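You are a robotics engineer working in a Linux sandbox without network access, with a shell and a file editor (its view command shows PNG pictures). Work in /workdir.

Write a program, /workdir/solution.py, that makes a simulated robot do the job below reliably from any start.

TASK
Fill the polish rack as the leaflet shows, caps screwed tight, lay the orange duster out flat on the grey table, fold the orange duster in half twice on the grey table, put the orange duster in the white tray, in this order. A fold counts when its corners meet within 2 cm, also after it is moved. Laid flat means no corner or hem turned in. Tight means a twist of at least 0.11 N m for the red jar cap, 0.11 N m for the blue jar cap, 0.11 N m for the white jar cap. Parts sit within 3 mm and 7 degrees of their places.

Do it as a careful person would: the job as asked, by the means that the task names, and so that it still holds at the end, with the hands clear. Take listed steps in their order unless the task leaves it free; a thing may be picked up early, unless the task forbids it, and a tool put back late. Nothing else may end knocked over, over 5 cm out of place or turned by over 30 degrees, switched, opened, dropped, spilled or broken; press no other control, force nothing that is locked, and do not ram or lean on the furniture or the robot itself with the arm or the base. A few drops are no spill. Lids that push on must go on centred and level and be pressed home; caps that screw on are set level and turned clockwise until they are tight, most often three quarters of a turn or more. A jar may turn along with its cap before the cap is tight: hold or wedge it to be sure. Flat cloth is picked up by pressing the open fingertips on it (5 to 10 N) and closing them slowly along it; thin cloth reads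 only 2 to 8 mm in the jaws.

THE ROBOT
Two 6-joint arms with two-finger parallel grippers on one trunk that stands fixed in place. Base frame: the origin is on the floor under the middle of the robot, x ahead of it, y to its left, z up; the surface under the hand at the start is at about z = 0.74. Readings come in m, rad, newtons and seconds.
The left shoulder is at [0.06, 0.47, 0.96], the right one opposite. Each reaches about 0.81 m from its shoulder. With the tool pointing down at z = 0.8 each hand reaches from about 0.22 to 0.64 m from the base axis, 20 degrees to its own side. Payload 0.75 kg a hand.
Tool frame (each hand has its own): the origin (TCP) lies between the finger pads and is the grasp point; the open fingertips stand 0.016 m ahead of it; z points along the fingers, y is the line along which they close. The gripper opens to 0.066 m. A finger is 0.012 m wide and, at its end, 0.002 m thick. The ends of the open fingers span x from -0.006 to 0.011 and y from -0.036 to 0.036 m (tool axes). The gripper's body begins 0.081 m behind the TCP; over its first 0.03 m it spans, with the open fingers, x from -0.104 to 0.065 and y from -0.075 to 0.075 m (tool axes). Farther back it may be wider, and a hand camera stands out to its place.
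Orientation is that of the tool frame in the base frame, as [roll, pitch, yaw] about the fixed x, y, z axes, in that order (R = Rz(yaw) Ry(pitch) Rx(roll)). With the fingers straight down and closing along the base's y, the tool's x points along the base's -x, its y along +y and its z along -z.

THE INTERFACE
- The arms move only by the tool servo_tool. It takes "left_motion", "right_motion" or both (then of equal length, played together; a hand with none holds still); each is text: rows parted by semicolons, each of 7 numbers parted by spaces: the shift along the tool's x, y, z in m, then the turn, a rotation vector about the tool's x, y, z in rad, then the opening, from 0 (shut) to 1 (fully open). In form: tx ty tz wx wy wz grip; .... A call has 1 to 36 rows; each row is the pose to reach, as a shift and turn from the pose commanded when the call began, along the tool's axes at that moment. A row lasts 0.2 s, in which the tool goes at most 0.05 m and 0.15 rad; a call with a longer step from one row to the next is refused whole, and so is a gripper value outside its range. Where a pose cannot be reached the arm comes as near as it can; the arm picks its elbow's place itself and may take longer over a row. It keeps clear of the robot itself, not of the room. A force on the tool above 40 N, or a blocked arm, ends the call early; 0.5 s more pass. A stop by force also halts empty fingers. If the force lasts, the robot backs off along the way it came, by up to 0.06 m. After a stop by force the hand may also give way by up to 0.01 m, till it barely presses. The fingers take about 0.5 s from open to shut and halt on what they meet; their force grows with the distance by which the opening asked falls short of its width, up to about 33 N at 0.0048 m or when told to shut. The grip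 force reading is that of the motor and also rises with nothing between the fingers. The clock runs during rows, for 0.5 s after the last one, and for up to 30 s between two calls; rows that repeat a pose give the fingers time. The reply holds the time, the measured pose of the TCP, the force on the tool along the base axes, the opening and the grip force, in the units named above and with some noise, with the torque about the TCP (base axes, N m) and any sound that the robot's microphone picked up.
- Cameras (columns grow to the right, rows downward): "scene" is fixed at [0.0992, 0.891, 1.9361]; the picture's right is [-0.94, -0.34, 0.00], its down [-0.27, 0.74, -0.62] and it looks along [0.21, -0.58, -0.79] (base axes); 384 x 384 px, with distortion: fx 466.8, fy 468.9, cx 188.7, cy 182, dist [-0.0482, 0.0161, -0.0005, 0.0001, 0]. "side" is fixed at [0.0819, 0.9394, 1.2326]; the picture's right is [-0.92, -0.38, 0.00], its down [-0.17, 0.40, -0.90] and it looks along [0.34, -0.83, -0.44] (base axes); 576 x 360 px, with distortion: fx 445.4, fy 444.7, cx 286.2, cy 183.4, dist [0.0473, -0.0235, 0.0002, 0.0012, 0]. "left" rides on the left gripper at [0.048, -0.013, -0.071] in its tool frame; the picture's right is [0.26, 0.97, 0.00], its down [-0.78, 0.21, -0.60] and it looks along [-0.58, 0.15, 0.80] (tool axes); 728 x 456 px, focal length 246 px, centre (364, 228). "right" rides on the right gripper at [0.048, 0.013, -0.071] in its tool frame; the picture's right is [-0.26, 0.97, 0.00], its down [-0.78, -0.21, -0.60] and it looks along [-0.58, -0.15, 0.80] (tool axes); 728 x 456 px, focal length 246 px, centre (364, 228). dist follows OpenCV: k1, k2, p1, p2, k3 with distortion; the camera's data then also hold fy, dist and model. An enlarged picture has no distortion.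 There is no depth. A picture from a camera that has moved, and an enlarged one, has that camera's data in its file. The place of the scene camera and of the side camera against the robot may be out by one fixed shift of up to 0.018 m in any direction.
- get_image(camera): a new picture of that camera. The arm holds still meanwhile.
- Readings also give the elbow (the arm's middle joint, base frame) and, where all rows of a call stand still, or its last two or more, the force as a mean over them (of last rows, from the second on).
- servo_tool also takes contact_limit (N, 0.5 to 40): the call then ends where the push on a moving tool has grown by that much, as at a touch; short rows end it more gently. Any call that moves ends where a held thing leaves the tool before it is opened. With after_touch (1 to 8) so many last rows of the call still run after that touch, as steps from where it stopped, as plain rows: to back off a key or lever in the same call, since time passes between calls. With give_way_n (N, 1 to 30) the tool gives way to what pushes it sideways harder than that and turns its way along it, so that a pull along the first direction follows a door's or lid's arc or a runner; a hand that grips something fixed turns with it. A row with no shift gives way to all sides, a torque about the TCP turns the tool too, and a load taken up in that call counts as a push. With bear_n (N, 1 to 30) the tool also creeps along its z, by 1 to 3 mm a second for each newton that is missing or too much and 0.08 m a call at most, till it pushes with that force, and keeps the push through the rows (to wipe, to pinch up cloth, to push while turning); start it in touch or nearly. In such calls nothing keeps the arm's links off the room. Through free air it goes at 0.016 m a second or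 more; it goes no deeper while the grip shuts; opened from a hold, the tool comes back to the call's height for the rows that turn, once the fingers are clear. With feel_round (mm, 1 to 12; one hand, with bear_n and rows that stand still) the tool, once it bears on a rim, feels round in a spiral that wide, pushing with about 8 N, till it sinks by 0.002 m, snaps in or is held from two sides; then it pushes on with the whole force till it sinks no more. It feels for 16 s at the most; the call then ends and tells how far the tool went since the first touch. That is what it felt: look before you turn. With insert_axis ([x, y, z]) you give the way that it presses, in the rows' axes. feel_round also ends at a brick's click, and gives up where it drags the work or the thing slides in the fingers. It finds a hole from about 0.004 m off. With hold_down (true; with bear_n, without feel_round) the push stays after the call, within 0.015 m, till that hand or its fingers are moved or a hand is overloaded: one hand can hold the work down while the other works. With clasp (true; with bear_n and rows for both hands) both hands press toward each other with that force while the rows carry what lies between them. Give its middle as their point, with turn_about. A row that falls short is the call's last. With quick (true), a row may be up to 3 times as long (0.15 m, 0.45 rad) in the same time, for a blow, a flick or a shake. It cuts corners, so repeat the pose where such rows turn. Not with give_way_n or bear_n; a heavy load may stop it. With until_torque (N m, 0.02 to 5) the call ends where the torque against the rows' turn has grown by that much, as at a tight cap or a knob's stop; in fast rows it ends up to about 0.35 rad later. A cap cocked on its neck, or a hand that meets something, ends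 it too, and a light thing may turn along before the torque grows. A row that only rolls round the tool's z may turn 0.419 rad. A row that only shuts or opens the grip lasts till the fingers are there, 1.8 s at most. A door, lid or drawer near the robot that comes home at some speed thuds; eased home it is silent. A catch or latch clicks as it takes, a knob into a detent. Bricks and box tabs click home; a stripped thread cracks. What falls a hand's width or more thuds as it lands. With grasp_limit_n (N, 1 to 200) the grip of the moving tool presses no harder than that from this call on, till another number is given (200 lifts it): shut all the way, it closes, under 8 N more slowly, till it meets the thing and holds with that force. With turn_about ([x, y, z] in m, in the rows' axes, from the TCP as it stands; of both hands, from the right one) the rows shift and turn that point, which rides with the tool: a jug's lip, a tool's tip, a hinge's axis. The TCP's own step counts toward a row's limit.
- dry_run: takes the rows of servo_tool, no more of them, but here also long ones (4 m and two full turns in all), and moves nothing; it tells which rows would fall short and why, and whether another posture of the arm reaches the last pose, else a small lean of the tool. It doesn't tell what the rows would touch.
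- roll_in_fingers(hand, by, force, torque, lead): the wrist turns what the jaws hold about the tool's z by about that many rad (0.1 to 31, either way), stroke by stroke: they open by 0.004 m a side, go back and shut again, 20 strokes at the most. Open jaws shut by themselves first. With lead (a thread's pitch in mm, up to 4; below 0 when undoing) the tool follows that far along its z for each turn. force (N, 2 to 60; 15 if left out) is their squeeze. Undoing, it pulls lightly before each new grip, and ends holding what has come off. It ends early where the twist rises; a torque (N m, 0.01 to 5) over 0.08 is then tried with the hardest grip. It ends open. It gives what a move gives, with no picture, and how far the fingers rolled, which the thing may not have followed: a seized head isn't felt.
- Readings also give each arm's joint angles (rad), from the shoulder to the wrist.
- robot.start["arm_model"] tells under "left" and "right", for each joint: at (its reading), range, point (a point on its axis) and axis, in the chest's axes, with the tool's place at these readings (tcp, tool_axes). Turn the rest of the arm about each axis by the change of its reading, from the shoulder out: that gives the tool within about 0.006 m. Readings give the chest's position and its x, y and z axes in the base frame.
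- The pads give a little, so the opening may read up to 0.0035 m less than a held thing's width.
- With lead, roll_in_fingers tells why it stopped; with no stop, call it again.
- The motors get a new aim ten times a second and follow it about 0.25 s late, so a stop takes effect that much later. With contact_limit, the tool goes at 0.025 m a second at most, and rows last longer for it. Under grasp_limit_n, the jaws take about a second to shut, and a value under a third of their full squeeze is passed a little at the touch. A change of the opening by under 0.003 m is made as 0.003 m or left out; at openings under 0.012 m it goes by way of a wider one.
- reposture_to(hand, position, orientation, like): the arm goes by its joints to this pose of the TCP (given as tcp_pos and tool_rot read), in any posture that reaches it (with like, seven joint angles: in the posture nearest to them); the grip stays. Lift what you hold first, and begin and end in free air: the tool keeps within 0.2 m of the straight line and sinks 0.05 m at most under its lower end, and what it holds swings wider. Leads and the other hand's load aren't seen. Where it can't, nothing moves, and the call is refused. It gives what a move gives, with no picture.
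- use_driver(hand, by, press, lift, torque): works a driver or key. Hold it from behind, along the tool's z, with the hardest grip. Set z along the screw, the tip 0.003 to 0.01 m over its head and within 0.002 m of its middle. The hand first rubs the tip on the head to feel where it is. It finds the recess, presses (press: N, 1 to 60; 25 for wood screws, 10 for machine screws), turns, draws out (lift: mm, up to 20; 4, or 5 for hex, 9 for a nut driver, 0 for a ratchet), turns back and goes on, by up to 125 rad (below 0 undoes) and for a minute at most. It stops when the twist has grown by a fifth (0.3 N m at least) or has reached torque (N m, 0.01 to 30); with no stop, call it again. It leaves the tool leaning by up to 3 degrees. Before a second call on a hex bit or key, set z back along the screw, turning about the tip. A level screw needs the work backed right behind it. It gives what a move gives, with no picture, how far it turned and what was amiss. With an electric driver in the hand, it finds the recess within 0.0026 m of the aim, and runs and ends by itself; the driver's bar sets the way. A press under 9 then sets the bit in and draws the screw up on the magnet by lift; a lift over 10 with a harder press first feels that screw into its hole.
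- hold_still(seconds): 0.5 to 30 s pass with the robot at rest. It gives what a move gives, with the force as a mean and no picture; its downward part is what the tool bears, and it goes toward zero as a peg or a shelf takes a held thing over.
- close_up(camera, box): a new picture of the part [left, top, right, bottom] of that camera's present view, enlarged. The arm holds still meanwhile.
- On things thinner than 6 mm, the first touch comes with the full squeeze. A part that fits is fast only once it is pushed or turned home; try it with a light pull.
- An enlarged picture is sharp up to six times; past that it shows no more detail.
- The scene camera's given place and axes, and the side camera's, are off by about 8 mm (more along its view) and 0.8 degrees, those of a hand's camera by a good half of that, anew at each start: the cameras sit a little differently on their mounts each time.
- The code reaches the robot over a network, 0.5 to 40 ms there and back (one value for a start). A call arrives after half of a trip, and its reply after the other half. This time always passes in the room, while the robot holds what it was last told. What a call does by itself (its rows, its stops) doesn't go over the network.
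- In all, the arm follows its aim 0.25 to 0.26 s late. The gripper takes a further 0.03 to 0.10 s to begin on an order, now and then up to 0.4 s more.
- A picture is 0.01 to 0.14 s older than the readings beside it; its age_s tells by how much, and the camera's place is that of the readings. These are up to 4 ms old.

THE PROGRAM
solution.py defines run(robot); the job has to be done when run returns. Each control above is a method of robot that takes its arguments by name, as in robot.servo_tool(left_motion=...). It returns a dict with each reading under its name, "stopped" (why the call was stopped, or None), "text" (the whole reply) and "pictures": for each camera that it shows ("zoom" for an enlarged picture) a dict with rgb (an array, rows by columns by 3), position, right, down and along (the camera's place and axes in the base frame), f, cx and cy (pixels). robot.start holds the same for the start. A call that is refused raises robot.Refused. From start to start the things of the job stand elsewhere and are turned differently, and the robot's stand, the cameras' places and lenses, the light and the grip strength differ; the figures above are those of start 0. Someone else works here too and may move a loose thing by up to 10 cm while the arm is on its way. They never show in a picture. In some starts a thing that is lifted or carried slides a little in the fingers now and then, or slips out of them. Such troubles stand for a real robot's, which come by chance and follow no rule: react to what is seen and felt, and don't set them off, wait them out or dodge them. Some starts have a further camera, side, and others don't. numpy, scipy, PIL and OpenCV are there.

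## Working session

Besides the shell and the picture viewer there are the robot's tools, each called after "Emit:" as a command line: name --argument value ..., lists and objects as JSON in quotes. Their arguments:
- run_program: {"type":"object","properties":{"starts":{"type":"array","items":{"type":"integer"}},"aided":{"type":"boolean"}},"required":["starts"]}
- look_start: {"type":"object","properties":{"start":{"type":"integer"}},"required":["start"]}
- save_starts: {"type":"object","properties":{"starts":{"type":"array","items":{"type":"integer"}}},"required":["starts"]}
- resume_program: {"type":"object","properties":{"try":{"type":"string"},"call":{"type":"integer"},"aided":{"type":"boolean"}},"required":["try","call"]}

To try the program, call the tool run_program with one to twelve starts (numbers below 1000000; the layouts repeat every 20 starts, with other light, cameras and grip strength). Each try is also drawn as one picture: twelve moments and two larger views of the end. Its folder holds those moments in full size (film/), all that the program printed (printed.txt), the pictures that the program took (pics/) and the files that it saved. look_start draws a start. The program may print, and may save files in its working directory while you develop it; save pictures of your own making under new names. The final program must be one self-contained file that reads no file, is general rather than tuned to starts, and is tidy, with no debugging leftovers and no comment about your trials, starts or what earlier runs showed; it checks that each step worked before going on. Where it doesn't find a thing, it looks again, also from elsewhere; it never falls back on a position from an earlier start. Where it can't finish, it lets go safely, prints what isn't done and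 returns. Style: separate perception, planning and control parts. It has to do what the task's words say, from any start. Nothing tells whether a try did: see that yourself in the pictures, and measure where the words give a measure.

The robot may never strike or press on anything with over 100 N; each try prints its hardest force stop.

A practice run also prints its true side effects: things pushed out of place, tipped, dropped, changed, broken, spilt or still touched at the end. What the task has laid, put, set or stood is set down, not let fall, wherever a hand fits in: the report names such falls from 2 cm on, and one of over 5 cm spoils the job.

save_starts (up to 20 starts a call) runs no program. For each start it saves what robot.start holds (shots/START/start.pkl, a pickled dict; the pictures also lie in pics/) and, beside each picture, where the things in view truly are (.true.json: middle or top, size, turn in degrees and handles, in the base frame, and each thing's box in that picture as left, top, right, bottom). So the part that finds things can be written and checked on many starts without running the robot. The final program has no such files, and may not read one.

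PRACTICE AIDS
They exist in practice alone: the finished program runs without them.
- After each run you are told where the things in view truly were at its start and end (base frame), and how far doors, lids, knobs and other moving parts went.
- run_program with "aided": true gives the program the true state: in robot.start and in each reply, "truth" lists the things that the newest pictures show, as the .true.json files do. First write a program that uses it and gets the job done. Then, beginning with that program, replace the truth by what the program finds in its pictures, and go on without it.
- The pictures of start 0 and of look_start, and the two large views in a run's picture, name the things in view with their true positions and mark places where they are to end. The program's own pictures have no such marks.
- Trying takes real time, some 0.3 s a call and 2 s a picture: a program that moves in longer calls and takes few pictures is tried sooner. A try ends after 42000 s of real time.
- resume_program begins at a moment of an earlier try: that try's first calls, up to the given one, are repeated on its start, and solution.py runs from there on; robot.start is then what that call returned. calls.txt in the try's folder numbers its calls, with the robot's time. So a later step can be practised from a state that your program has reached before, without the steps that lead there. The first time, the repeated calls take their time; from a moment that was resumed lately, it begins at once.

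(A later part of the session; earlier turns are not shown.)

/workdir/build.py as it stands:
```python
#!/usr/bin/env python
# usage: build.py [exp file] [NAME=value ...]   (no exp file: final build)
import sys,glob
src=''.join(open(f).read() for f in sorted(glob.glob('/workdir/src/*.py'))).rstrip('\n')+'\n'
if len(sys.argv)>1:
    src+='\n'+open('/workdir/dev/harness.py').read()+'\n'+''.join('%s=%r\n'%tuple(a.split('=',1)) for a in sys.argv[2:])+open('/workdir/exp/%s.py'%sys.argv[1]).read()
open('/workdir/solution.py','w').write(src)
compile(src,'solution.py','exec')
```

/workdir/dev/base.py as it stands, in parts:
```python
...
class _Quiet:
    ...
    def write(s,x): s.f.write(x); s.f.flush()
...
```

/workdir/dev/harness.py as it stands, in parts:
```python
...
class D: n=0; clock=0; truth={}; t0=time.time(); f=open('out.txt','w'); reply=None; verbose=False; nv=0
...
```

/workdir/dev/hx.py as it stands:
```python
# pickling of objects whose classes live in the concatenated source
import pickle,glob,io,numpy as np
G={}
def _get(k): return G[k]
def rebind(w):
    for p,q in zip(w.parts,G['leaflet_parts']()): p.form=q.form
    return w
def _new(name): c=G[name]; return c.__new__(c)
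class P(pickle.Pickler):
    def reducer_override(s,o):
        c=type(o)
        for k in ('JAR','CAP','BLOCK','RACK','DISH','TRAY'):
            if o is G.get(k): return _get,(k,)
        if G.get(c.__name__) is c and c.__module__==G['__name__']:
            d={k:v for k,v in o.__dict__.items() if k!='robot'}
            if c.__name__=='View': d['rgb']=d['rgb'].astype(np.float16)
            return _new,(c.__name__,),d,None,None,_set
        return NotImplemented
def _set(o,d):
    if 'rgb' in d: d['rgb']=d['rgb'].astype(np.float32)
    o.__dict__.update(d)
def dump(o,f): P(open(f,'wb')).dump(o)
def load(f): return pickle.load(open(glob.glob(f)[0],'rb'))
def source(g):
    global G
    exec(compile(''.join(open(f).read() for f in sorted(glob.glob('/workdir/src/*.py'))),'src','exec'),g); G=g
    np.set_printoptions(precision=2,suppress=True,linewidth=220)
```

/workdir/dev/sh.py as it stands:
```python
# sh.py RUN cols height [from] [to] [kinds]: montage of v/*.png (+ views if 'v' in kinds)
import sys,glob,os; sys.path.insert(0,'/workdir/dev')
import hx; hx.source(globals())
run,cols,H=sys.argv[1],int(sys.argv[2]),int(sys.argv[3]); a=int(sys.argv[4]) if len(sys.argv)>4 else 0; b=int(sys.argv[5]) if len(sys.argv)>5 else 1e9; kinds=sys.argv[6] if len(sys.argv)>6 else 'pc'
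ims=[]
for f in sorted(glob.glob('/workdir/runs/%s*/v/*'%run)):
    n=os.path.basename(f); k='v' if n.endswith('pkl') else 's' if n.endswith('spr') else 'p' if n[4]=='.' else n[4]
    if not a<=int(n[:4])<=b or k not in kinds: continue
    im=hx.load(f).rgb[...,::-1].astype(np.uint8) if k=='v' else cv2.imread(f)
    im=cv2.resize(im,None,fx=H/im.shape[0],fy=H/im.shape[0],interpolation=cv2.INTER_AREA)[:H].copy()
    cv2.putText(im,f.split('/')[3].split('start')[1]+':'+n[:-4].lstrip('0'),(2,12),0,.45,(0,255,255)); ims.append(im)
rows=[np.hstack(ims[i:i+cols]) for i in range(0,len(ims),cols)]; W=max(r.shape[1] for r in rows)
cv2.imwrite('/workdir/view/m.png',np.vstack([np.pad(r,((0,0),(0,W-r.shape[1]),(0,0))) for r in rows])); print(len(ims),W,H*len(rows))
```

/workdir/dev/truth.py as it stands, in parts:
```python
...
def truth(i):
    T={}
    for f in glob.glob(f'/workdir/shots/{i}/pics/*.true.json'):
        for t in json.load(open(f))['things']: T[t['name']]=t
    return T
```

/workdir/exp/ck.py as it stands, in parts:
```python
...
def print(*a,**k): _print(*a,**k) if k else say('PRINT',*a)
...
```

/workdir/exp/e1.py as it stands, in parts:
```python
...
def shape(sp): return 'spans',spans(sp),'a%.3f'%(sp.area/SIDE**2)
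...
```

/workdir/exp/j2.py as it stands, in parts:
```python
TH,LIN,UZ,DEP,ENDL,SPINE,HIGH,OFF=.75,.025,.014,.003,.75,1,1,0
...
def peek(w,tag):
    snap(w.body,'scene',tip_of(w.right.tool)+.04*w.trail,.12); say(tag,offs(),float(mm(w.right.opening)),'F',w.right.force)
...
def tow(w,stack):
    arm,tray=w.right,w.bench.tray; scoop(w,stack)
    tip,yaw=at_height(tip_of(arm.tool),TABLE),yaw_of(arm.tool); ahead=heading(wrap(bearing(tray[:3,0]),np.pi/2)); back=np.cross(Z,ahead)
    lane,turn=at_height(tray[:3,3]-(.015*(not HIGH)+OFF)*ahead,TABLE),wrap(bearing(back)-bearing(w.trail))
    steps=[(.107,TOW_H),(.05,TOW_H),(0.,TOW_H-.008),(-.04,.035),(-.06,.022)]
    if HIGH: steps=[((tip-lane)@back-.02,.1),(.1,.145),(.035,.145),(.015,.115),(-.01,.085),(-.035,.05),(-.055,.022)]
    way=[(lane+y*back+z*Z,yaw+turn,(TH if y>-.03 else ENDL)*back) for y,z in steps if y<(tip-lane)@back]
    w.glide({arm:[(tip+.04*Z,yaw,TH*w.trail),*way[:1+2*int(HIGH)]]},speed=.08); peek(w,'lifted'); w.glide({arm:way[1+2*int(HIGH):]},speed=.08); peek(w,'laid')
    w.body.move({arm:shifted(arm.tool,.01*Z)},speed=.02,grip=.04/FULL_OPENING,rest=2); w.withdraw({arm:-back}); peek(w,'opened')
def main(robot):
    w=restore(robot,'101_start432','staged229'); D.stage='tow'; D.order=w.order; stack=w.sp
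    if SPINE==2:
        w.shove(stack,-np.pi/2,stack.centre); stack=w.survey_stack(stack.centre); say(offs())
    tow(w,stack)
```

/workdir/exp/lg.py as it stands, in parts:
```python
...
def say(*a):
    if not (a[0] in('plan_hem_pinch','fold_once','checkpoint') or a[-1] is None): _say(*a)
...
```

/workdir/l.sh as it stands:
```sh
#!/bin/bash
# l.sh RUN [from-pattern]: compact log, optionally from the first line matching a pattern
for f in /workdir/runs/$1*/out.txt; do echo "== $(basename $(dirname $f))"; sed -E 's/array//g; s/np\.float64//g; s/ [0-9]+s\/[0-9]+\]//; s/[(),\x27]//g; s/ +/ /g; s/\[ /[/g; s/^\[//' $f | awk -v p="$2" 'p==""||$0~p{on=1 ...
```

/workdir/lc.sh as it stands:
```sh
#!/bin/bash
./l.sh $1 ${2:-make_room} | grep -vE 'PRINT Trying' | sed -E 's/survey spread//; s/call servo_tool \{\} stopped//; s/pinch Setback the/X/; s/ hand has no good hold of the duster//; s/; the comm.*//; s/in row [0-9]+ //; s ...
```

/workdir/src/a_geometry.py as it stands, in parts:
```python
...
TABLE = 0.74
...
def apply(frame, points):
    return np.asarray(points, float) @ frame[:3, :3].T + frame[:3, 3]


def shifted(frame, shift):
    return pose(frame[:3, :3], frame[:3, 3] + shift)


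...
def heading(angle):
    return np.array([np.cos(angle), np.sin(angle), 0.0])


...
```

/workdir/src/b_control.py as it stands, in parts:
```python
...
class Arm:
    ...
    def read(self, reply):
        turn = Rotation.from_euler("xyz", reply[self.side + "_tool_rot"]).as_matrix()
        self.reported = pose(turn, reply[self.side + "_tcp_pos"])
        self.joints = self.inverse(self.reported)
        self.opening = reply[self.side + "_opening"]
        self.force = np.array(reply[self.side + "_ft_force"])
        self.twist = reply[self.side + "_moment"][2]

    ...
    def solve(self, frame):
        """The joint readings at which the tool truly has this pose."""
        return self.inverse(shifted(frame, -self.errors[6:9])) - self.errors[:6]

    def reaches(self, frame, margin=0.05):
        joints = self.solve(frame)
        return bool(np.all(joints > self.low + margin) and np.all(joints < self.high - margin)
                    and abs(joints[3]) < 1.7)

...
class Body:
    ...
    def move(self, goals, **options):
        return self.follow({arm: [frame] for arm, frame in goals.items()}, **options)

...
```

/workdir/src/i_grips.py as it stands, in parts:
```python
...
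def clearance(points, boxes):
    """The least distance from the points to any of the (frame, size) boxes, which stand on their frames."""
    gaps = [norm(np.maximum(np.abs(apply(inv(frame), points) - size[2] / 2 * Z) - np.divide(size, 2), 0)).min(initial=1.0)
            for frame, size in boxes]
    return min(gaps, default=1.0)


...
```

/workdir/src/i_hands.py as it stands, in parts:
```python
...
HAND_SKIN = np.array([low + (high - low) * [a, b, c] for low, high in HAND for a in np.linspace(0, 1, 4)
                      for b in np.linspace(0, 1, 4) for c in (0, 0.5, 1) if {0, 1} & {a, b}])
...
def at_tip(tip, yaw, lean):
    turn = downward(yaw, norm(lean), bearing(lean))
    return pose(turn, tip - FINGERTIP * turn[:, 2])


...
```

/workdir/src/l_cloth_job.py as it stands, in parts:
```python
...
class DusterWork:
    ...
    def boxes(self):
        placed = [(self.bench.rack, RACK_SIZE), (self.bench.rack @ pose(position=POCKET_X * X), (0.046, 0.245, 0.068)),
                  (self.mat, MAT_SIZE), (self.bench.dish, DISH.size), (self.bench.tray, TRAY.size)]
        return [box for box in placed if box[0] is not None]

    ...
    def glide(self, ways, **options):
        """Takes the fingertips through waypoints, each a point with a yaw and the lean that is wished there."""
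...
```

Emit:
resume_program --try "101_start432" --call 229 --aided true

```text
start 432: the program ran to its end; ended at 566 s after 14 calls; force stops 0; side effects: none; picture: runs/103_start432/film.png
truly, at the start (base frame, m): coarse compound jar middle [0.435, 0.298, 0.773], turned -90.0 degrees; fine compound jar middle [0.435, 0.236, 0.773], turned -90.0 degrees; finish compound jar middle [0.308, 0.334, 0.77], turned 165.0 degrees; rough sanding block middle [0.4, 0.143, 0.774], turned -90.0 degrees; smooth sanding block middle [0.317, 0.408, 0.768], turned -57.0 degrees; red jar cap middle [0.365, 0.236, 0.753], turned 90.0 degrees; blue jar cap middle [0.379, 0.411, 0.751], turned -79.0 degrees; white jar cap middle [0.365, 0.298, 0.753], turned 90.0 degrees; orange duster middle [0.384, -0.404, 0.764], its own corners [[0.398, -0.385, 0.747], [0.457, -0.465, 0.75], [0.434, -0.369, 0.789], [0.293, -0.292, 0.782]], 31% lying open; grey table top [0.598, -0.055, 0.74], turned -90.0 degrees; linen tray top [0.657, -0.419, 0.744], turned -97.0 degrees; hard rubber board middle [0.46, 0.255, 0.743], turned -90.0 degrees; beech polish rack middle [0.53, 0.255, 0.759], turned -90.0 degrees
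truly, at the end (base frame, m): coarse compound jar middle [0.435, 0.298, 0.773], turned -90.0 degrees; fine compound jar middle [0.435, 0.236, 0.773], turned -90.0 degrees; finish compound jar middle [0.308, 0.334, 0.77], turned 165.0 degrees; rough sanding block middle [0.4, 0.143, 0.774], turned -90.0 degrees; smooth sanding block middle [0.317, 0.408, 0.768], turned -57.0 degrees; red jar cap middle [0.365, 0.236, 0.753], turned 90.0 degrees; blue jar cap middle [0.379, 0.411, 0.751], turned -79.0 degrees; white jar cap middle [0.365, 0.298, 0.753], turned 90.0 degrees; orange duster middle [0.651, -0.406, 0.756], its own corners [[0.607, -0.324, 0.748], [0.589, -0.349, 0.748], [0.583, -0.341, 0.757], [0.602, -0.339, 0.767]], 27% lying open; grey table top [0.598, -0.055, 0.74], turned -90.0 degrees; linen tray top [0.65, -0.395, 0.744], turned -95.0 degrees; white tray middle [0.65, -0.395, 0.752], turned -95.0 degrees; blue dish middle [0.411, -0.412, 0.755], turned -91.0 degrees
```

```bash
cd /workdir && ./l.sh 103 | cut -c1-200; python dev/sh.py 103 4 270
```

```text
== 103_start432
229 y-9 l43>81
232 low [2 0 3]
233 call servo_tool {grasp_limit_n: 200} stopped in row 8 right hand: the held thing left the tool; the commanded pose is now the measured one []
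235 pinched out [9 12 -3] side [-1 3 -3] z [5 12 19] MAX 17 7.1 F [2.6 -0.3 2.7]
238 lifted out [25 24 4] side [-12 -1 -3] z [20 23 35] MAX 28 6.8 F [15. -0.7 -3.1]
240 laid out [15 23 3] side [-26 -19 -15] z [0 9 19] MAX 30 6.8 F [14.9 -2.5 -3.1]
243 opened out [15 22 4] side [-27 -19 -15] z [0 9 19] MAX 31 39.8 F [1.1 -0.8 -4.8]
4 1080 270
```

View /workdir/view/m.png

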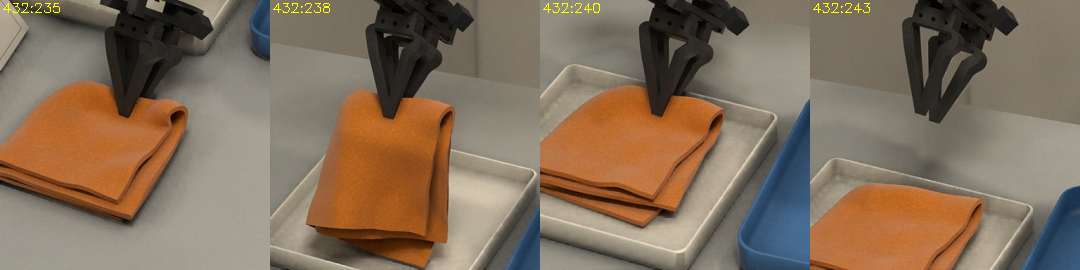

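```bash
cd /workdir && ./build.py j2 P=OFF=0.032,HIGH=0,LIN=0.032,TH=0.85,ENDL=0.85
```

```text
(no output)
```

Emit:
resume_program --try "101_start432" --call 229 --aided true

```text
start 432: the program ran to its end; ended at 543 s after 0 calls; force stops 0; side effects: none; picture: runs/104_start432/film.png
truly, at the start (base frame, m): coarse compound jar middle [0.435, 0.298, 0.773], turned -90.0 degrees; fine compound jar middle [0.435, 0.236, 0.773], turned -90.0 degrees; finish compound jar middle [0.308, 0.334, 0.77], turned 165.0 degrees; rough sanding block middle [0.4, 0.143, 0.774], turned -90.0 degrees; smooth sanding block middle [0.317, 0.408, 0.768], turned -57.0 degrees; red jar cap middle [0.365, 0.236, 0.753], turned 90.0 degrees; blue jar cap middle [0.379, 0.411, 0.751], turned -79.0 degrees; white jar cap middle [0.365, 0.298, 0.753], turned 90.0 degrees; orange duster middle [0.384, -0.404, 0.764], its own corners [[0.398, -0.385, 0.747], [0.457, -0.465, 0.75], [0.434, -0.369, 0.789], [0.293, -0.292, 0.782]], 31% lying open; grey table top [0.598, -0.055, 0.74], turned -90.0 degrees; linen tray top [0.657, -0.419, 0.744], turned -97.0 degrees; hard rubber board middle [0.46, 0.255, 0.743], turned -90.0 degrees; beech polish rack middle [0.53, 0.255, 0.759], turned -90.0 degrees
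truly, at the end (base frame, m): coarse compound jar middle [0.435, 0.298, 0.773], turned -90.0 degrees; fine compound jar middle [0.435, 0.236, 0.773], turned -90.0 degrees; finish compound jar middle [0.308, 0.334, 0.77], turned 165.0 degrees; rough sanding block middle [0.4, 0.143, 0.774], turned -90.0 degrees; smooth sanding block middle [0.317, 0.408, 0.768], turned -57.0 degrees; red jar cap middle [0.365, 0.236, 0.753], turned 90.0 degrees; blue jar cap middle [0.379, 0.411, 0.751], turned -79.0 degrees; white jar cap middle [0.365, 0.298, 0.753], turned 90.0 degrees; orange duster middle [0.598, -0.132, 0.751], its own corners [[0.548, -0.06, 0.743], [0.539, -0.06, 0.748], [0.536, -0.056, 0.755], [0.55, -0.064, 0.762]], 28% lying open; grey table top [0.598, -0.055, 0.74], turned -90.0 degrees; linen tray top [0.651, -0.4, 0.744], turned -94.0 degrees; polish leaflet middle [0.825, -0.055, 0.873], turned -90.0 degrees; white tray middle [0.651, -0.4, 0.752], turned -94.0 degrees; blue dish middle [0.411, -0.412, 0.755], turned -91.0 degrees
```

```bash
cd /workdir && ./l.sh 104 | cut -c1-200; python dev/sh.py 104 4 270; cp view/m.png view/m1.png; ./build.py j2 P=OFF=-0.02,HIGH=0,SPINE=2,LIN=0.03
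```

```text
== 104_start432
229 EXC Setbackthe right hand cannot pinch at [0.5 -0.2 0.8] [main 2301 tow 2289 scoop 2280 pinch_stances 1361]Traceback (most recent call last):
  File "/workdir/dev/sh.py", line 12, in <module>
    rows=[np.hstack(ims[i:i+cols]) for i in range(0,len(ims),cols)]; W=max(r.shape[1] for r in rows)
                                                                       ~~~^^^^^^^^^^^^^^^^^^^^^^^^^^
ValueError: max() iterable argument is empty
```

Emit:
resume_program --try "101_start432" --call 229 --aided true

```text
start 432: the program ran to its end; ended at 566 s after 11 calls; force stops 0; side effects: none; picture: runs/105_start432/film.png
truly, at the start (base frame, m): coarse compound jar middle [0.435, 0.298, 0.773], turned -90.0 degrees; fine compound jar middle [0.435, 0.236, 0.773], turned -90.0 degrees; finish compound jar middle [0.308, 0.334, 0.77], turned 165.0 degrees; rough sanding block middle [0.4, 0.143, 0.774], turned -90.0 degrees; smooth sanding block middle [0.317, 0.408, 0.768], turned -57.0 degrees; red jar cap middle [0.365, 0.236, 0.753], turned 90.0 degrees; blue jar cap middle [0.379, 0.411, 0.751], turned -79.0 degrees; white jar cap middle [0.365, 0.298, 0.753], turned 90.0 degrees; orange duster middle [0.384, -0.404, 0.764], its own corners [[0.398, -0.385, 0.747], [0.457, -0.465, 0.75], [0.434, -0.369, 0.789], [0.293, -0.292, 0.782]], 31% lying open; grey table top [0.598, -0.055, 0.74], turned -90.0 degrees; linen tray top [0.657, -0.419, 0.744], turned -97.0 degrees; hard rubber board middle [0.46, 0.255, 0.743], turned -90.0 degrees; beech polish rack middle [0.53, 0.255, 0.759], turned -90.0 degrees
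truly, at the end (base frame, m): coarse compound jar middle [0.435, 0.298, 0.773], turned -90.0 degrees; fine compound jar middle [0.435, 0.236, 0.773], turned -90.0 degrees; finish compound jar middle [0.308, 0.334, 0.77], turned 165.0 degrees; rough sanding block middle [0.4, 0.143, 0.774], turned -90.0 degrees; smooth sanding block middle [0.317, 0.408, 0.768], turned -57.0 degrees; red jar cap middle [0.365, 0.236, 0.753], turned 90.0 degrees; blue jar cap middle [0.379, 0.411, 0.751], turned -79.0 degrees; white jar cap middle [0.365, 0.298, 0.753], turned 90.0 degrees; orange duster middle [0.606, -0.111, 0.751], its own corners [[0.624, -0.025, 0.743], [0.618, -0.019, 0.748], [0.62, -0.014, 0.755], [0.624, -0.03, 0.762]], 28% lying open; grey table top [0.598, -0.055, 0.74], turned -90.0 degrees; linen tray top [0.651, -0.4, 0.744], turned -94.0 degrees; polish leaflet middle [0.825, -0.055, 0.873], turned -90.0 degrees; white tray middle [0.651, -0.4, 0.752], turned -94.0 degrees; blue dish middle [0.411, -0.412, 0.755], turned -91.0 degrees
```

```bash
cd /workdir && ./l.sh 105 | cut -c1-200; python dev/sh.py 105 4 270 0 999 p; python -c "
import cv2,numpy as np
a,b=cv2.imread('view/m1.png'),cv2.imread('view/m.png'); W=max(a.shape[1],b.shape[1]); cv2.imwrite('view/m.png',np.vstack([np.pad(x,((0,0),(0,W-x.shape[1]),(0,0))) for x in (a,b)]))"
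```

```text
== 105_start432
240 survey tow a0.274 [138 133 144 124 192 190] out [8 11 -4] side [-1 3 -3] z [5 12 19] MAX 16
240 out [8 11 -4] side [-1 3 -3] z [5 12 19] MAX 16
240 EXC Setbackthe right hand cannot pinch at [0.6 -0.1 0.8] [main 2301 tow 2289 scoop 2280 pinch_stances 1361]Traceback (most recent call last):
  File "/workdir/dev/sh.py", line 12, in <module>
    rows=[np.hstack(ims[i:i+cols]) for i in range(0,len(ims),cols)]; W=max(r.shape[1] for r in rows)
                                                                       ~~~^^^^^^^^^^^^^^^^^^^^^^^^^^
ValueError: max() iterable argument is empty
```

View /workdir/view/m.png

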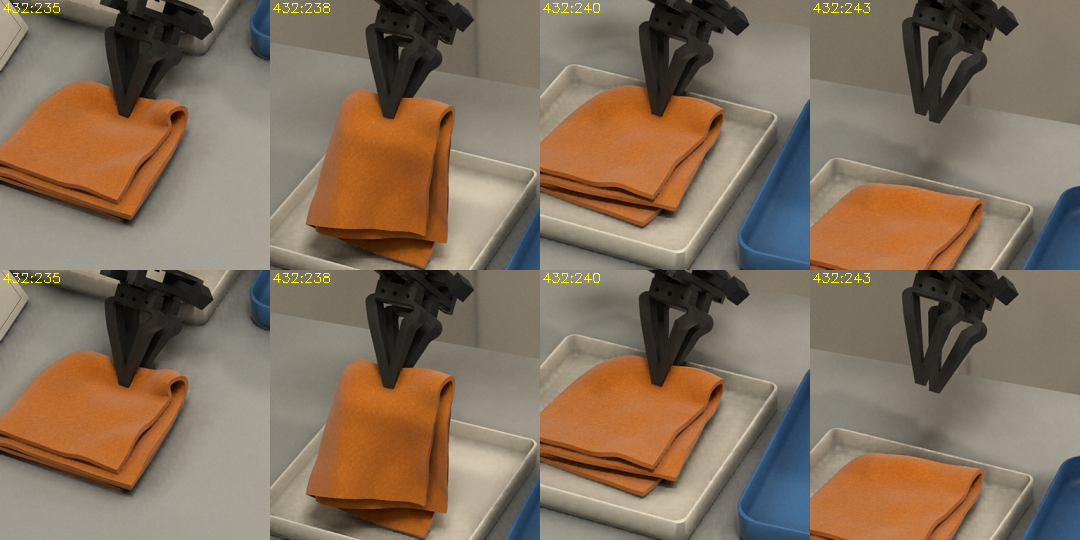

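```bash
cd /workdir && cat dev/dry.py | cut -c1-220; cat > dev/t41.py <<'E'
import sys,glob,os; sys.path.insert(0,'/workdir/dev')
import hx; hx.source(globals())
w=hx.load('/workdir/runs/101_start432/ck_staged229.pkl')[0]; arm=w.right
print(arm.low,arm.high,'tray',w.bench.tray[:2,3],'stack',w.sp.centre)
for x,y in ((.55,-.22),(.6,-.22),(.65,-.22),(.6,-.35),(.6,-.45),(.5,-.1),(.45,-.1),(.4,-.1)):
  out=[]
  for th in (.6,.75,.85,1.0):
    r=[]
    for half in (0,np.pi):
        f=at_tip(np.array([x,y,TABLE+.025]),half-.1,th*heading(np.pi/2-.1)); q=arm.solve(f); body=apply(f,HAND_SKIN[HAND_SKIN[:,2]<-.02])
        r.append('%d:%s'%(arm.reaches(f,.08),np.round(q[3:],1)))
    out.append(r[0]+'z%d c%d'%(1000*(body[:,2].min()-TABLE),1000*clearance(body,w.boxes())))
  print(x,y,*out)
E
python dev/t41.py
```

```text
"""offline kinematic dry run of the dev build: python dev/dry.py START"""
import sys,os,types
st=sys.argv[1] if len(sys.argv)>1 else '431'
d='/tmp/dry_start'+st; os.makedirs(d,exist_ok=True); os.chdir(d)
G={'__name__':'sol'}; exec(compile(open('/workdir/solution.py').read(),'solution.py','exec'),G); globals().update({k:v for k,v in G.items() if k[:2]!='__'})
def play(s,routes,grip=None,**k):
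    for a,r in routes.items():
        a.joints=r[-1]; a.reported=a.forward(r[-1])
        if grip is not None: a.grip=grip; a.opening=max(.005,grip*FULL_OPENING)
def servo(s,rows,**k):
    for a,t in rows.items(): a.grip=t[-1][6]; a.opening=max(.005,a.grip*FULL_OPENING); a.reported=a.reported@nudge(np.array(t[-1])); a.joints=a.inverse(a.reported)
    return {'stopped':None}
Body.play=play; Body.servo=servo
class Stop(BaseException): pass
def look(*a,**k): raise Stop('look')
Body.look=look
G['snap']=G['chart_png']=lambda *a,**k:None
def fake(w,points=None,z=TABLE):
    c=np.mean(points,0); e=np.ptp(points,axis=0); sp=Spread.__new__(Spread); d=(.14,.14) if abs(e[0]-e[1])<.02 else (.137,.27)
    sp.outline=G['evenly_spaced'](np.vstack([along_outline(rectangle(*c[:2],*d,z),.002)[0]])); sp.centre=at_height(c,z); sp.area=d[0]*d[1]; sp.unseen=np.zeros((0,3)); D.views=[]; return sp
DusterWork.survey=fake
def flc(w,e): w.body.move({w.left:vantage(w.left,e+rectangle(-0.06,-0.02,0.2,0.14,0),Y)}); sys.stdout.write('gap %.3f\n'%hand_gap(w.left.tool,w.right.tool)); return e,Y
DusterWork.far_left_corner=flc
_slide=DusterWork.slide
def slide(w,p,f,g): D.goal=g; r=_slide(w,p,f,g); D.goal=None; return r
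DusterWork.slide=slide; D.goal=None
Bench.locate=lambda b,p,place: D.goal if D.goal is not None else getattr(b,p.name)
Bench.view_of=lambda *a,**k:None
G['say']=lambda *a:a and str(a[0]).startswith(('EXC','y','end','dry','pinch','slide')) and sys.stdout.write(' '.join(map(str,a))+'\n')
G['DRY']=True
G['run'](types.SimpleNamespace(start={},Refused=KeyError)); print('dry run done')
[-3.01 -1.78  0.5  -3.01  0.15 -3.01] [3.01 1.18 3.07 3.01 2.16 3.01] tray [ 0.62 -0.42] stack [ 0.58 -0.15  0.75]
0.55 -0.22 1:[0.6 1.  0. ]z31 c19 1:[ 0.9  1.  -0.2]z21 c14 1:[ 1.   1.  -0.3]z14 c5 1:[ 1.2  1.1 -0.5]z3 c0
0.6 -0.22 0:[0.6 1.2 0.1]z31 c23 0:[ 0.8  1.1 -0. ]z21 c15 0:[ 0.9  1.1 -0.1]z14 c5 0:[ 1.1  1.2 -0.3]z3 c0
0.65 -0.22 0:[0.5 1.4 0.3]z31 c28 0:[0.7 1.4 0.2]z21 c17 0:[0.8 1.3 0.2]z14 c5 0:[0.9 1.3 0.1]z3 c0
0.6 -0.35 1:[ 0.6  1.2 -0.1]z31 c6 1:[ 0.7  1.2 -0.2]z21 c0 0:[ 0.8  1.3 -0.3]z14 c0 0:[ 1.   1.3 -0.4]z3 c0
0.6 -0.45 1:[ 0.6  1.3 -0.2]z31 c6 0:[ 0.7  1.4 -0.3]z21 c0 0:[ 0.8  1.4 -0.3]z14 c0 0:[ 0.9  1.5 -0.4]z3 c0
0.5 -0.1 1:[0.6 0.8 0.2]z31 c90 1:[ 0.9  0.8 -0.1]z21 c71 1:[ 1.1  0.8 -0.2]z14 c57 1:[ 1.3  0.9 -0.5]z3 c44
0.45 -0.1 1:[0.7 0.7 0.1]z31 c89 1:[ 1.1  0.7 -0.2]z21 c70 1:[ 1.3  0.7 -0.4]z14 c57 1:[ 1.5  0.8 -0.7]z3 c46
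0.4 -0.1 1:[0.9 0.6 0. ]z31 c88 1:[ 1.2  0.6 -0.4]z21 c68 1:[ 1.4  0.7 -0.6]z14 c55 1:[ 1.7  0.8 -0.8]z3 c44
```

```bash
cd /workdir && sed -i "s/    if SPINE==2:/    if SPINE==2 or TH>.76:/; s/w.shove(stack,-np.pi\/2,stack.centre); stack=w.survey_stack(stack.centre)/p=np.array([.54,-.07,TABLE]); w.shove(stack,-np.pi\/2*(SPINE==2),p); stack=w.survey_stack(p)/; s/(TH if y>-.03 else ENDL)\*back/(min(TH,.75) if y>-.03 else ENDL)*back/" exp/j2.py && ./build.py j2 P=OFF=0.032,HIGH=0,LIN=0.032 && python dev/dry.py 432 && ./build.py j2 P=OFF=-0.02,HIGH=0,SPINE=2,LIN=0.03,TH=0.85 && python dev/dry.py 432 && ./build.py j2 P=OFF=0.032,HIGH=0,LIN=0.032
```

```text
EXC Setback('the right hand cannot pinch at [ 0.5 -0.2  0.8]') [('main', 2301), ('tow', 2289), ('scoop', 2280), ('pinch_stances', 1361)]
y-0 l49>83
pinched ('out', [9, 12, -3], 'side', [-1, 2, -4], 'z', [5, 12, 19], 'MAX', 16) 5.0 F [-15.1  -6.7  -2.5]
```

```bash
cd /workdir && ./build.py j2 P=OFF=0.032,HIGH=0,LIN=0.032,TH=0.85 && python dev/dry.py 432 | cut -c1-100
```

```text
y-0 l49>90
pinched ('out', [9, 12, -3], 'side', [-1, 2, -4], 'z', [5, 12, 19], 'MAX', 16) 5.0 F [-15.1  -6.7  -
```

Emit:
resume_program --try "101_start432" --call 229 --aided true

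```text
start 432: the program ran to its end; ended at 587 s after 23 calls; force stops 0; side effects: none; picture: runs/106_start432/film.png
truly, at the start (base frame, m): coarse compound jar middle [0.435, 0.298, 0.773], turned -90.0 degrees; fine compound jar middle [0.435, 0.236, 0.773], turned -90.0 degrees; finish compound jar middle [0.308, 0.334, 0.77], turned 165.0 degrees; rough sanding block middle [0.4, 0.143, 0.774], turned -90.0 degrees; smooth sanding block middle [0.317, 0.408, 0.768], turned -57.0 degrees; red jar cap middle [0.365, 0.236, 0.753], turned 90.0 degrees; blue jar cap middle [0.379, 0.411, 0.751], turned -79.0 degrees; white jar cap middle [0.365, 0.298, 0.753], turned 90.0 degrees; orange duster middle [0.384, -0.404, 0.764], its own corners [[0.398, -0.385, 0.747], [0.457, -0.465, 0.75], [0.434, -0.369, 0.789], [0.293, -0.292, 0.782]], 31% lying open; grey table top [0.598, -0.055, 0.74], turned -90.0 degrees; linen tray top [0.657, -0.419, 0.744], turned -97.0 degrees; hard rubber board middle [0.46, 0.255, 0.743], turned -90.0 degrees; beech polish rack middle [0.53, 0.255, 0.759], turned -90.0 degrees
truly, at the end (base frame, m): coarse compound jar middle [0.435, 0.298, 0.773], turned -90.0 degrees; fine compound jar middle [0.435, 0.236, 0.773], turned -90.0 degrees; finish compound jar middle [0.308, 0.334, 0.77], turned 165.0 degrees; rough sanding block middle [0.4, 0.143, 0.774], turned -90.0 degrees; smooth sanding block middle [0.317, 0.408, 0.768], turned -57.0 degrees; red jar cap middle [0.365, 0.236, 0.753], turned 90.0 degrees; blue jar cap middle [0.379, 0.411, 0.751], turned -79.0 degrees; orange duster middle [0.625, -0.405, 0.756], its own corners [[0.569, -0.327, 0.748], [0.558, -0.345, 0.752], [0.554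, -0.343, 0.76], [0.57, -0.346, 0.767]], 28% lying open; grey table top [0.598, -0.055, 0.74], turned -90.0 degrees; linen tray top [0.651, -0.402, 0.744], turned -94.0 degrees; white tray middle [0.651, -0.402, 0.752], turned -94.0 degrees; blue dish middle [0.411, -0.412, 0.755], turned -91.0 degrees
```

```bash
cd /workdir && ./l.sh 106 | cut -c1-200; ./build.py j2 P=OFF=-0.02,HIGH=0,SPINE=2,LIN=0.03,TH=0.85
```

```text
== 106_start432
238 survey tow a0.258 [143 125 126 134 187 187] out [9 12 -3] side [-1 2 -4] z [5 12 19] MAX 17
238 out [9 12 -3] side [-1 2 -4] z [5 12 19] MAX 17
238 y-6 l49>84
241 low [1 1 3]
244 pinched out [9 12 -3] side [-2 -1 -5] z [5 12 19] MAX 16 7.8 F [-5.3 -5.4 7. ]
247 lifted out [9 13 -3] side [-7 -5 -6] z [1 10 17] MAX 16 7.5 F [-12.5 -0.5 2.7]
249 laid out [11 16 -1] side [-19 -18 -20] z [4 12 20] MAX 24 7.5 F [-12.7 4.8 5.1]
252 opened out [11 15 -1] side [-18 -16 -19] z [4 12 19] MAX 22 40.5 F [0.1 0.9 -4.2]
```

Emit:
resume_program --try "101_start432" --call 229 --aided true

```text
start 432: the program ran to its end; ended at 570 s after 11 calls; force stops 0; side effects: none; picture: runs/107_start432/film.png
truly, at the start (base frame, m): coarse compound jar middle [0.435, 0.298, 0.773], turned -90.0 degrees; fine compound jar middle [0.435, 0.236, 0.773], turned -90.0 degrees; finish compound jar middle [0.308, 0.334, 0.77], turned 165.0 degrees; rough sanding block middle [0.4, 0.143, 0.774], turned -90.0 degrees; smooth sanding block middle [0.317, 0.408, 0.768], turned -57.0 degrees; red jar cap middle [0.365, 0.236, 0.753], turned 90.0 degrees; blue jar cap middle [0.379, 0.411, 0.751], turned -79.0 degrees; white jar cap middle [0.365, 0.298, 0.753], turned 90.0 degrees; orange duster middle [0.384, -0.404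, 0.764], its own corners [[0.398, -0.385, 0.747], [0.457, -0.465, 0.75], [0.434, -0.369, 0.789], [0.293, -0.292, 0.782]], 31% lying open; grey table top [0.598, -0.055, 0.74], turned -90.0 degrees; linen tray top [0.657, -0.419, 0.744], turned -97.0 degrees; hard rubber board middle [0.46, 0.255, 0.743], turned -90.0 degrees; beech polish rack middle [0.53, 0.255, 0.759], turned -90.0 degrees
truly, at the end (base frame, m): coarse compound jar middle [0.435, 0.298, 0.773], turned -90.0 degrees; fine compound jar middle [0.435, 0.236, 0.773], turned -90.0 degrees; finish compound jar middle [0.308, 0.334, 0.77], turned 165.0 degrees; rough sanding block middle [0.4, 0.143, 0.774], turned -90.0 degrees; smooth sanding block middle [0.317, 0.408, 0.768], turned -57.0 degrees; red jar cap middle [0.365, 0.236, 0.753], turned 90.0 degrees; blue jar cap middle [0.379, 0.411, 0.751], turned -79.0 degrees; white jar cap middle [0.365, 0.298, 0.753], turned 90.0 degrees; orange duster middle [0.566, -0.037, 0.751], its own corners [[0.611, 0.037, 0.743], [0.608, 0.046, 0.748], [0.61, 0.05, 0.755], [0.61, 0.033, 0.762]], 28% lying open; grey table top [0.598, -0.055, 0.74], turned -90.0 degrees; linen tray top [0.651, -0.4, 0.744], turned -94.0 degrees; beech polish rack middle [0.53, 0.255, 0.759], turned -90.0 degrees; hard rubber board middle [0.46, 0.255, 0.743], turned -90.0 degrees; polish leaflet middle [0.825, -0.055, 0.873], turned -90.0 degrees; blue dish middle [0.411, -0.412, 0.755], turned -91.0 degrees
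```

```bash
cd /workdir && ./l.sh 107 | cut -c1-200; python dev/sh.py '10[67]' 4 270 0 999 p
```

```text
== 107_start432
240 survey tow a0.259 [135 128 144 127 187 190] out [9 13 -4] side [0 3 -2] z [5 12 19] MAX 17
240 out [9 13 -4] side [0 3 -2] z [5 12 19] MAX 17
240 EXC Setbackthe right hand cannot pinch at [0.6 -0.1 0.8] [main 2301 tow 2289 scoop 2280 pinch_stances 1361]
4 1080 270
```

View /workdir/view/m.png

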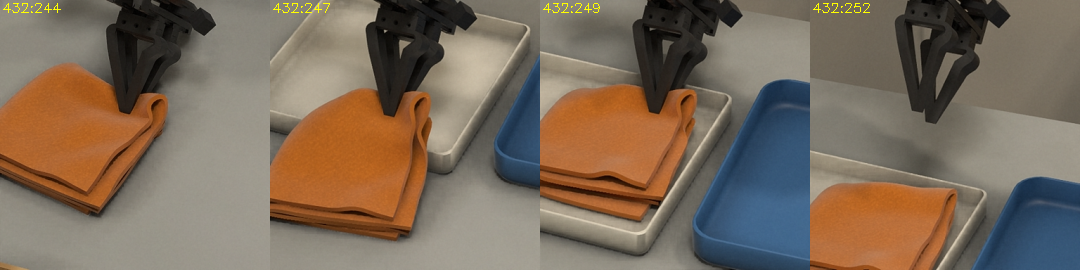

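```bash
cd /workdir && python - <<'E'
s=open('exp/j2.py').read()
a=s.index("    w.glide({arm:[(tip+.04*Z"); b=s.index("    w.body.move({arm:shifted(arm.tool,.01*Z)}")
s=s[:a]+"""    w.glide({arm:[(tip+.04*Z,yaw,TH*w.trail)]},speed=.08)
    for p in way: w.glide({arm:[p]},speed=.06); peek(w,'at%d'%(1000*(p[0]-lane)@back)); say(D.truth['white tray']['centre'])
"""+s[b:]
s=s.replace("    if HIGH: steps=[((tip-lane)@back-.02,.1),(.1,.145),(.035,.145),(.015,.115),(-.01,.085),(-.035,.05),(-.055,.022)]","    if HIGH: steps=[(.14,.08),(.09,.085),(.05,.085),(.015,.075),(-.02,.055),(-.055,.024)]")
s=s.replace("(.015*(not HIGH)+OFF)","(.01+OFF)")
open('exp/j2.py','w').write(s)
E
./build.py j2 P=OFF=-0.005,HIGH=1 && python dev/dry.py 432 | cut -c1-100
```

```text
y-9 l43>81
pinched ('out', [9, 12, -3], 'side', [-1, 2, -4], 'z', [5, 12, 19], 'MAX', 16) 5.0 F [-15.1  -6.7  -
```

Emit:
resume_program --try "101_start432" --call 229 --aided true

```text
start 432: the program ran to its end; ended at 565 s after 22 calls; force stops 0; side effects: none; picture: runs/108_start432/film.png
truly, at the start (base frame, m): coarse compound jar middle [0.435, 0.298, 0.773], turned -90.0 degrees; fine compound jar middle [0.435, 0.236, 0.773], turned -90.0 degrees; finish compound jar middle [0.308, 0.334, 0.77], turned 165.0 degrees; rough sanding block middle [0.4, 0.143, 0.774], turned -90.0 degrees; smooth sanding block middle [0.317, 0.408, 0.768], turned -57.0 degrees; red jar cap middle [0.365, 0.236, 0.753], turned 90.0 degrees; blue jar cap middle [0.379, 0.411, 0.751], turned -79.0 degrees; white jar cap middle [0.365, 0.298, 0.753], turned 90.0 degrees; orange duster middle [0.384, -0.404, 0.764], its own corners [[0.398, -0.385, 0.747], [0.457, -0.465, 0.75], [0.434, -0.369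, 0.789], [0.293, -0.292, 0.782]], 31% lying open; grey table top [0.598, -0.055, 0.74], turned -90.0 degrees; linen tray top [0.657, -0.419, 0.744], turned -97.0 degrees; hard rubber board middle [0.46, 0.255, 0.743], turned -90.0 degrees; beech polish rack middle [0.53, 0.255, 0.759], turned -90.0 degrees
truly, at the end (base frame, m): coarse compound jar middle [0.435, 0.298, 0.773], turned -90.0 degrees; fine compound jar middle [0.435, 0.236, 0.773], turned -90.0 degrees; finish compound jar middle [0.308, 0.334, 0.77], turned 165.0 degrees; rough sanding block middle [0.4, 0.143, 0.774], turned -90.0 degrees; smooth sanding block middle [0.317, 0.408, 0.768], turned -57.0 degrees; red jar cap middle [0.365, 0.236, 0.753], turned 90.0 degrees; blue jar cap middle [0.379, 0.411, 0.751], turned -79.0 degrees; white jar cap middle [0.365, 0.298, 0.753], turned 90.0 degrees; orange duster middle [0.642, -0.405, 0.756], its own corners [[0.595, -0.328, 0.747], [0.586, -0.334, 0.747], [0.581, -0.331, 0.758], [0.6, -0.332, 0.766]], 27% lying open; grey table top [0.598, -0.055, 0.74], turned -90.0 degrees; linen tray top [0.651, -0.396, 0.744], turned -95.0 degrees; white tray middle [0.651, -0.396, 0.752], turned -95.0 degrees; blue dish middle [0.411, -0.412, 0.755], turned -91.0 degrees
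```

```bash
cd /workdir && ./l.sh 108 | cut -c1-100; python dev/sh.py 108 4 270 0 999 p
```

```text
== 108_start432
229 y-9 l43>81
232 low [2 0 3]
235 pinched out [9 12 -3] side [0 3 -2] z [5 12 19] MAX 16 8.8 F [-11.8 -4.4 7.7]
238 at140 out [9 12 -4] side [0 4 7] z [5 10 17] MAX 16 8.5 F [-16.1 -1.7 1.6]
238 [0.651 -0.396 0.752]
240 at90 out [9 12 -5] side [-2 3 6] z [5 9 16] MAX 17 8.5 F [-18.7 -0.8 0.8]
240 [0.651 -0.396 0.752]
242 at49 out [7 12 -6] side [-4 4 7] z [8 20 28] MAX 18 8.5 F [16.7 0.4 -5.5]
242 [0.651 -0.396 0.752]
244 at14 out [8 12 -5] side [-7 -3 1] z [1 11 18] MAX 18 8.5 F [-15.7 0.5 1.8]
244 [0.651 -0.396 0.752]
246 at-20 out [7 13 -6] side [-7 -5 1] z [1 11 18] MAX 19 8.5 F [18.1 -2.7 -5.9]
246 [0.651 -0.396 0.752]
248 at-55 out [8 13 -5] side [-6 -5 -2] z [1 11 20] MAX 19 7.8 F [2.7 0.1 4.1]
248 [0.651 -0.396 0.752]
251 opened out [8 13 -6] side [-7 -5 -3] z [0 11 19] MAX 19 39.8 F [0.3 0.4 -4.9]
8 1080 540
```

View /workdir/view/m.png

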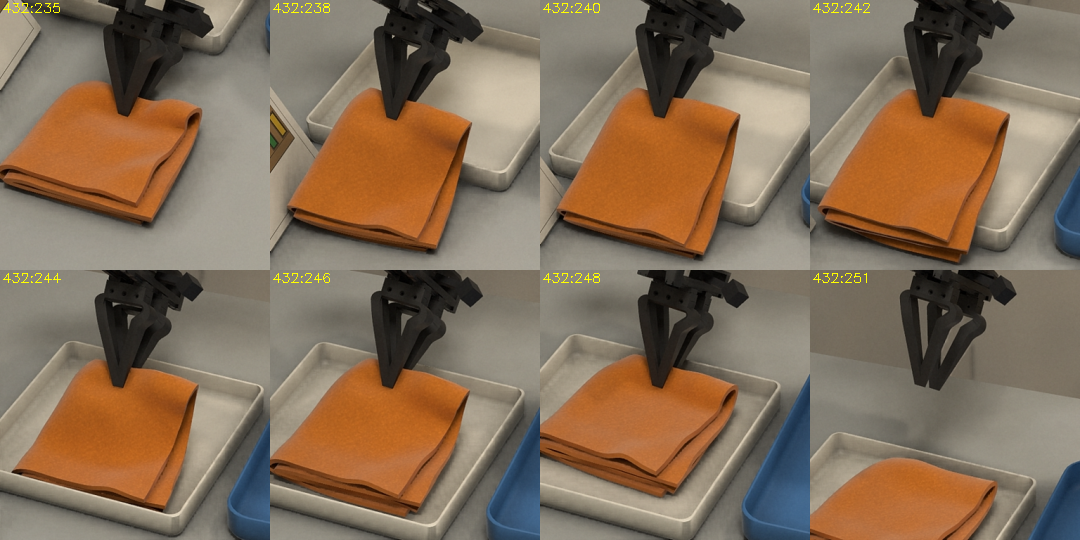

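```bash
cd /workdir
cat src/a_geometry.py; grep -n "glide\|stances\|usable\|within_reach\|cheapest\|hand_gap\|tip_of\|lean_of\|at_tip\|\.reaches\|\.solve\|\.inverse" src/k_rack_job.py src/i_grips.py src/d_rack.py src/e_parts.py src/c_views.py | cut -c1-170
```

```text
"""Fill the polish rack, then spread, fold and put away the duster.

The file has five parts: geometry, control, perception, planning and the job itself.
Lengths are in metres and angles in radians. Poses are 4 x 4 matrices in the base frame.
"""
import contextlib
import copy
import itertools
from dataclasses import dataclass

import cv2
import numpy as np
from scipy.optimize import least_squares
from scipy.spatial.transform import Rotation

# ======================================================================================
# Geometry
# ======================================================================================

X, Y, Z = np.eye(3)
TABLE = 0.74
MAT = TABLE + 0.006
FINGERTIP = 0.016
FULL_OPENING = 0.066


class Setback(Exception):
    """A step did not work out."""


def rot(vector):
    return cv2.Rodrigues(np.asarray(vector, float))[0]


def rotvec(matrix):
    return Rotation.from_matrix(matrix).as_rotvec()


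def pose(rotation=np.eye(3), position=(0, 0, 0)):
    frame = np.eye(4)
    frame[:3, :3], frame[:3, 3] = rotation, position
    return frame


def nudge(twist):
    """The pose given by three shifts and a rotation vector."""
    return pose(rot(twist[3:6]), twist[:3])


def inv(frame):
    return pose(frame[:3, :3].T, -frame[:3, :3].T @ frame[:3, 3])


def apply(frame, points):
    return np.asarray(points, float) @ frame[:3, :3].T + frame[:3, 3]


def shifted(frame, shift):
    return pose(frame[:3, :3], frame[:3, 3] + shift)


def norm(vectors):
    return np.linalg.norm(vectors, axis=-1)


def unit(vectors):
    return vectors / np.maximum(norm(vectors), 1e-12)[..., None]


def wrap(angle, period=2 * np.pi):
    return (angle + period / 2) % period - period / 2


def angle_between(a, b):
    return np.arccos(np.clip(unit(a) @ unit(b), -1, 1))


def turning(a, b):
    """The least rotation that takes the direction a to the direction b."""
    return rot(unit(np.cross(a, b)) * angle_between(a, b))


def bearing(vector):
    return np.arctan2(vector[1], vector[0])


def heading(angle):
    return np.array([np.cos(angle), np.sin(angle), 0.0])


def at_height(point, z):
    return np.array([point[0], point[1], z])


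def downward(yaw=0.0, lean=0.0, toward=None):
    """Fingers down and turned by yaw, then leaned so that they point to the bearing `toward`."""
    toward = yaw if toward is None else toward
    return rot(lean * heading(toward - np.pi / 2)) @ rot(yaw * Z) @ np.diag([-1.0, 1.0, -1.0])


def rectangle(x, y, length, width, z):
    return np.array([[x + a * length / 2, y + b * width / 2, z] for a, b in ((-1, -1), (1, -1), (1, 1), (-1, 1))])


def ring(radius, z):
    return np.array([radius * heading(angle) + z * Z for angle in np.linspace(0, 2 * np.pi, 40, endpoint=False)])


def rounded_box(length, width, height, radius):
    """Points on a box with rounded edges that stands on the origin."""
    octant = unit(np.array(list(itertools.product(range(3), repeat=3))[1:], float))
    corner = np.array([length, width, height]) / 2 - radius + radius * octant
    return np.vstack([corner * signs for signs in itertools.product((-1, 1), repeat=3)]) + height / 2 * Z


def along_outline(corners, spacing):
    """Evenly spread points on a closed polygon, and the polygon's direction at each."""
    sides = np.roll(corners, -1, axis=0) - corners
    ends = np.cumsum(norm(sides))
    count = max(4, round(ends[-1] / spacing))
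    way = (np.arange(count) + 0.5) * ends[-1] / count
    side = np.searchsorted(ends, way)
    directions = unit(sides[side])
    return corners[side] + sides[side] - directions * (ends[side] - way)[:, None], directions


src/i_grips.py:53:        if arm.reaches(leaned, 0.01):
src/i_grips.py:60:    if not (arm.reaches(frame, 0.03) and arm.reaches(shifted(frame, 0.05 * Z), -0.02)):
src/i_grips.py:62:    joints = arm.solve(frame)
src/i_grips.py:82:        options.append((posture_cost(arm, tool) + 0.1 * abs(arm.solve(tool)[5] - roll) + 0.7 * along, turned))
src/i_grips.py:97:            cost += choose_turn(arm, part.form, seat, grip, arm.solve(taking)[5], boxes)[0]
src/i_grips.py:117:        if all(arm.reaches(frame, -0.02) for frame in way):
```

```bash
cd /workdir && cat dev/vm.py | head -20; ls runs/100_start523/v | sed -n '/06[0-3]/p' | tr '\n' ' '; sed -n 1,48p src/i_grips.py; ls runs/100_start523/film
```

```text
# montage of stored views: python dev/vm.py cols width run:call ...
import sys,glob; sys.path.insert(0,'/workdir/dev'); import hx; hx.source(globals())
cols,W=int(sys.argv[1]),int(sys.argv[2]); ims=[]
for a in sys.argv[3:]:
    r,n=a.split(':'); fs=sorted(glob.glob('/workdir/runs/%s*/v/[0-9][0-9][0-9][0-9].pkl'%r)); f=[x for x in fs if int(x[-8:-4])<=int(n)][-1]
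    v=hx.load(f); im=np.clip(v.rgb,0,255).astype(np.uint8)[...,::-1].copy()
    im=cv2.resize(im,(W,W*456//728),interpolation=cv2.INTER_AREA); cv2.putText(im,r[-3:]+':'+f[-8:-4],(4,14),0,.45,(0,0,255),1); ims.append(im)
while len(ims)%cols: ims.append(np.zeros_like(ims[0]))
cv2.imwrite('/workdir/view/m.png',np.vstack([np.hstack(ims[i:i+cols]) for i in range(0,len(ims),cols)]))
0600.pkl 0602.pkl 0602c.png 0602s.spr 0618.pkl 0620.pkl 0620c.png 0620s.spr 0637.pkl 0639.pkl 1060.pkl 1062.pkl PAD = np.array([0.002, 0.0, FINGERTIP])
PALM = np.array(list(itertools.product(np.linspace(-0.104, 0.065, 9), np.linspace(-0.075, 0.075, 7), [-0.081])))


def hand_points(opening):
    """Points all over the fingers and the underside of the gripper's body."""
    depths = np.r_[FINGERTIP, np.arange(0.012, -0.06, -0.006)]
    halves, thicknesses = (np.interp(-depths, -FINGER[:, 0], FINGER[:, k]) for k in (1, 2))
    fingers = [[PAD[0] + x * half, side * (opening / 2 + y * thick), z] for z, half, thick in zip(depths, halves, thicknesses)
               for x in (-1, 0, 1) for y in (0, 0.5, 1) for side in (-1, 1)]
    return np.vstack([fingers, PALM])


def clearance(points, boxes):
    """The least distance from the points to any of the (frame, size) boxes, which stand on their frames."""
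    gaps = [norm(np.maximum(np.abs(apply(inv(frame), points) - size[2] / 2 * Z) - np.divide(size, 2), 0)).min(initial=1.0)
            for frame, size in boxes]
    return min(gaps, default=1.0)


@dataclass
class Grip:
    """A way to hold a part: the tool's pose in the part's frame, the width held and the jaws' opening beforehand."""
    tool: np.ndarray
    width: float
    opening: float


def grips_on(form):
    """The ways to take a part by its sides, each with a cost."""
    quarters = max(4, form.turns)
    for k, lean, play in itertools.product(range(quarters), (0, -0.2, 0.2, -0.4, 0.4), (0.012, 0.007)):
        turn = downward(2 * np.pi * k / quarters, lean)
        width = form.size[1 - k % 2]
        pinched = (form.shoulder - form.bite / 2) * Z
        pad = FINGERTIP * Z if form is CAP else PAD
        tool = pose(turn, pinched - turn @ (pad - (form.bite / 2 - 0.004 * abs(lean)) * Z))
        yield abs(lean) + 30 * (0.012 - play) + 2 * (width > 0.04), Grip(tool, width, width + play)


def squared_in_jaws(held, grip):
    """A part's pose in the tool's frame once the flat jaws have centred it and turned it square."""
    middle = apply(grip.tool, PAD - 0.008 * Z)
    turn = turning(held[:3, :3] @ grip.tool[:3, 1], Y) @ held[:3, :3]
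    return pose(turn, apply(held, middle) * [1, 0, 1] - turn @ middle)


def nearest_reachable(arm, frame):
00_0s.png
01_52s.png
02_123s.png
03_209s.png
04_329s.png
05_510s.png
06_778s.png
07_972s.png
08_1210s.png
09_1491s.png
10_1930s.png
11_2303s.png
```

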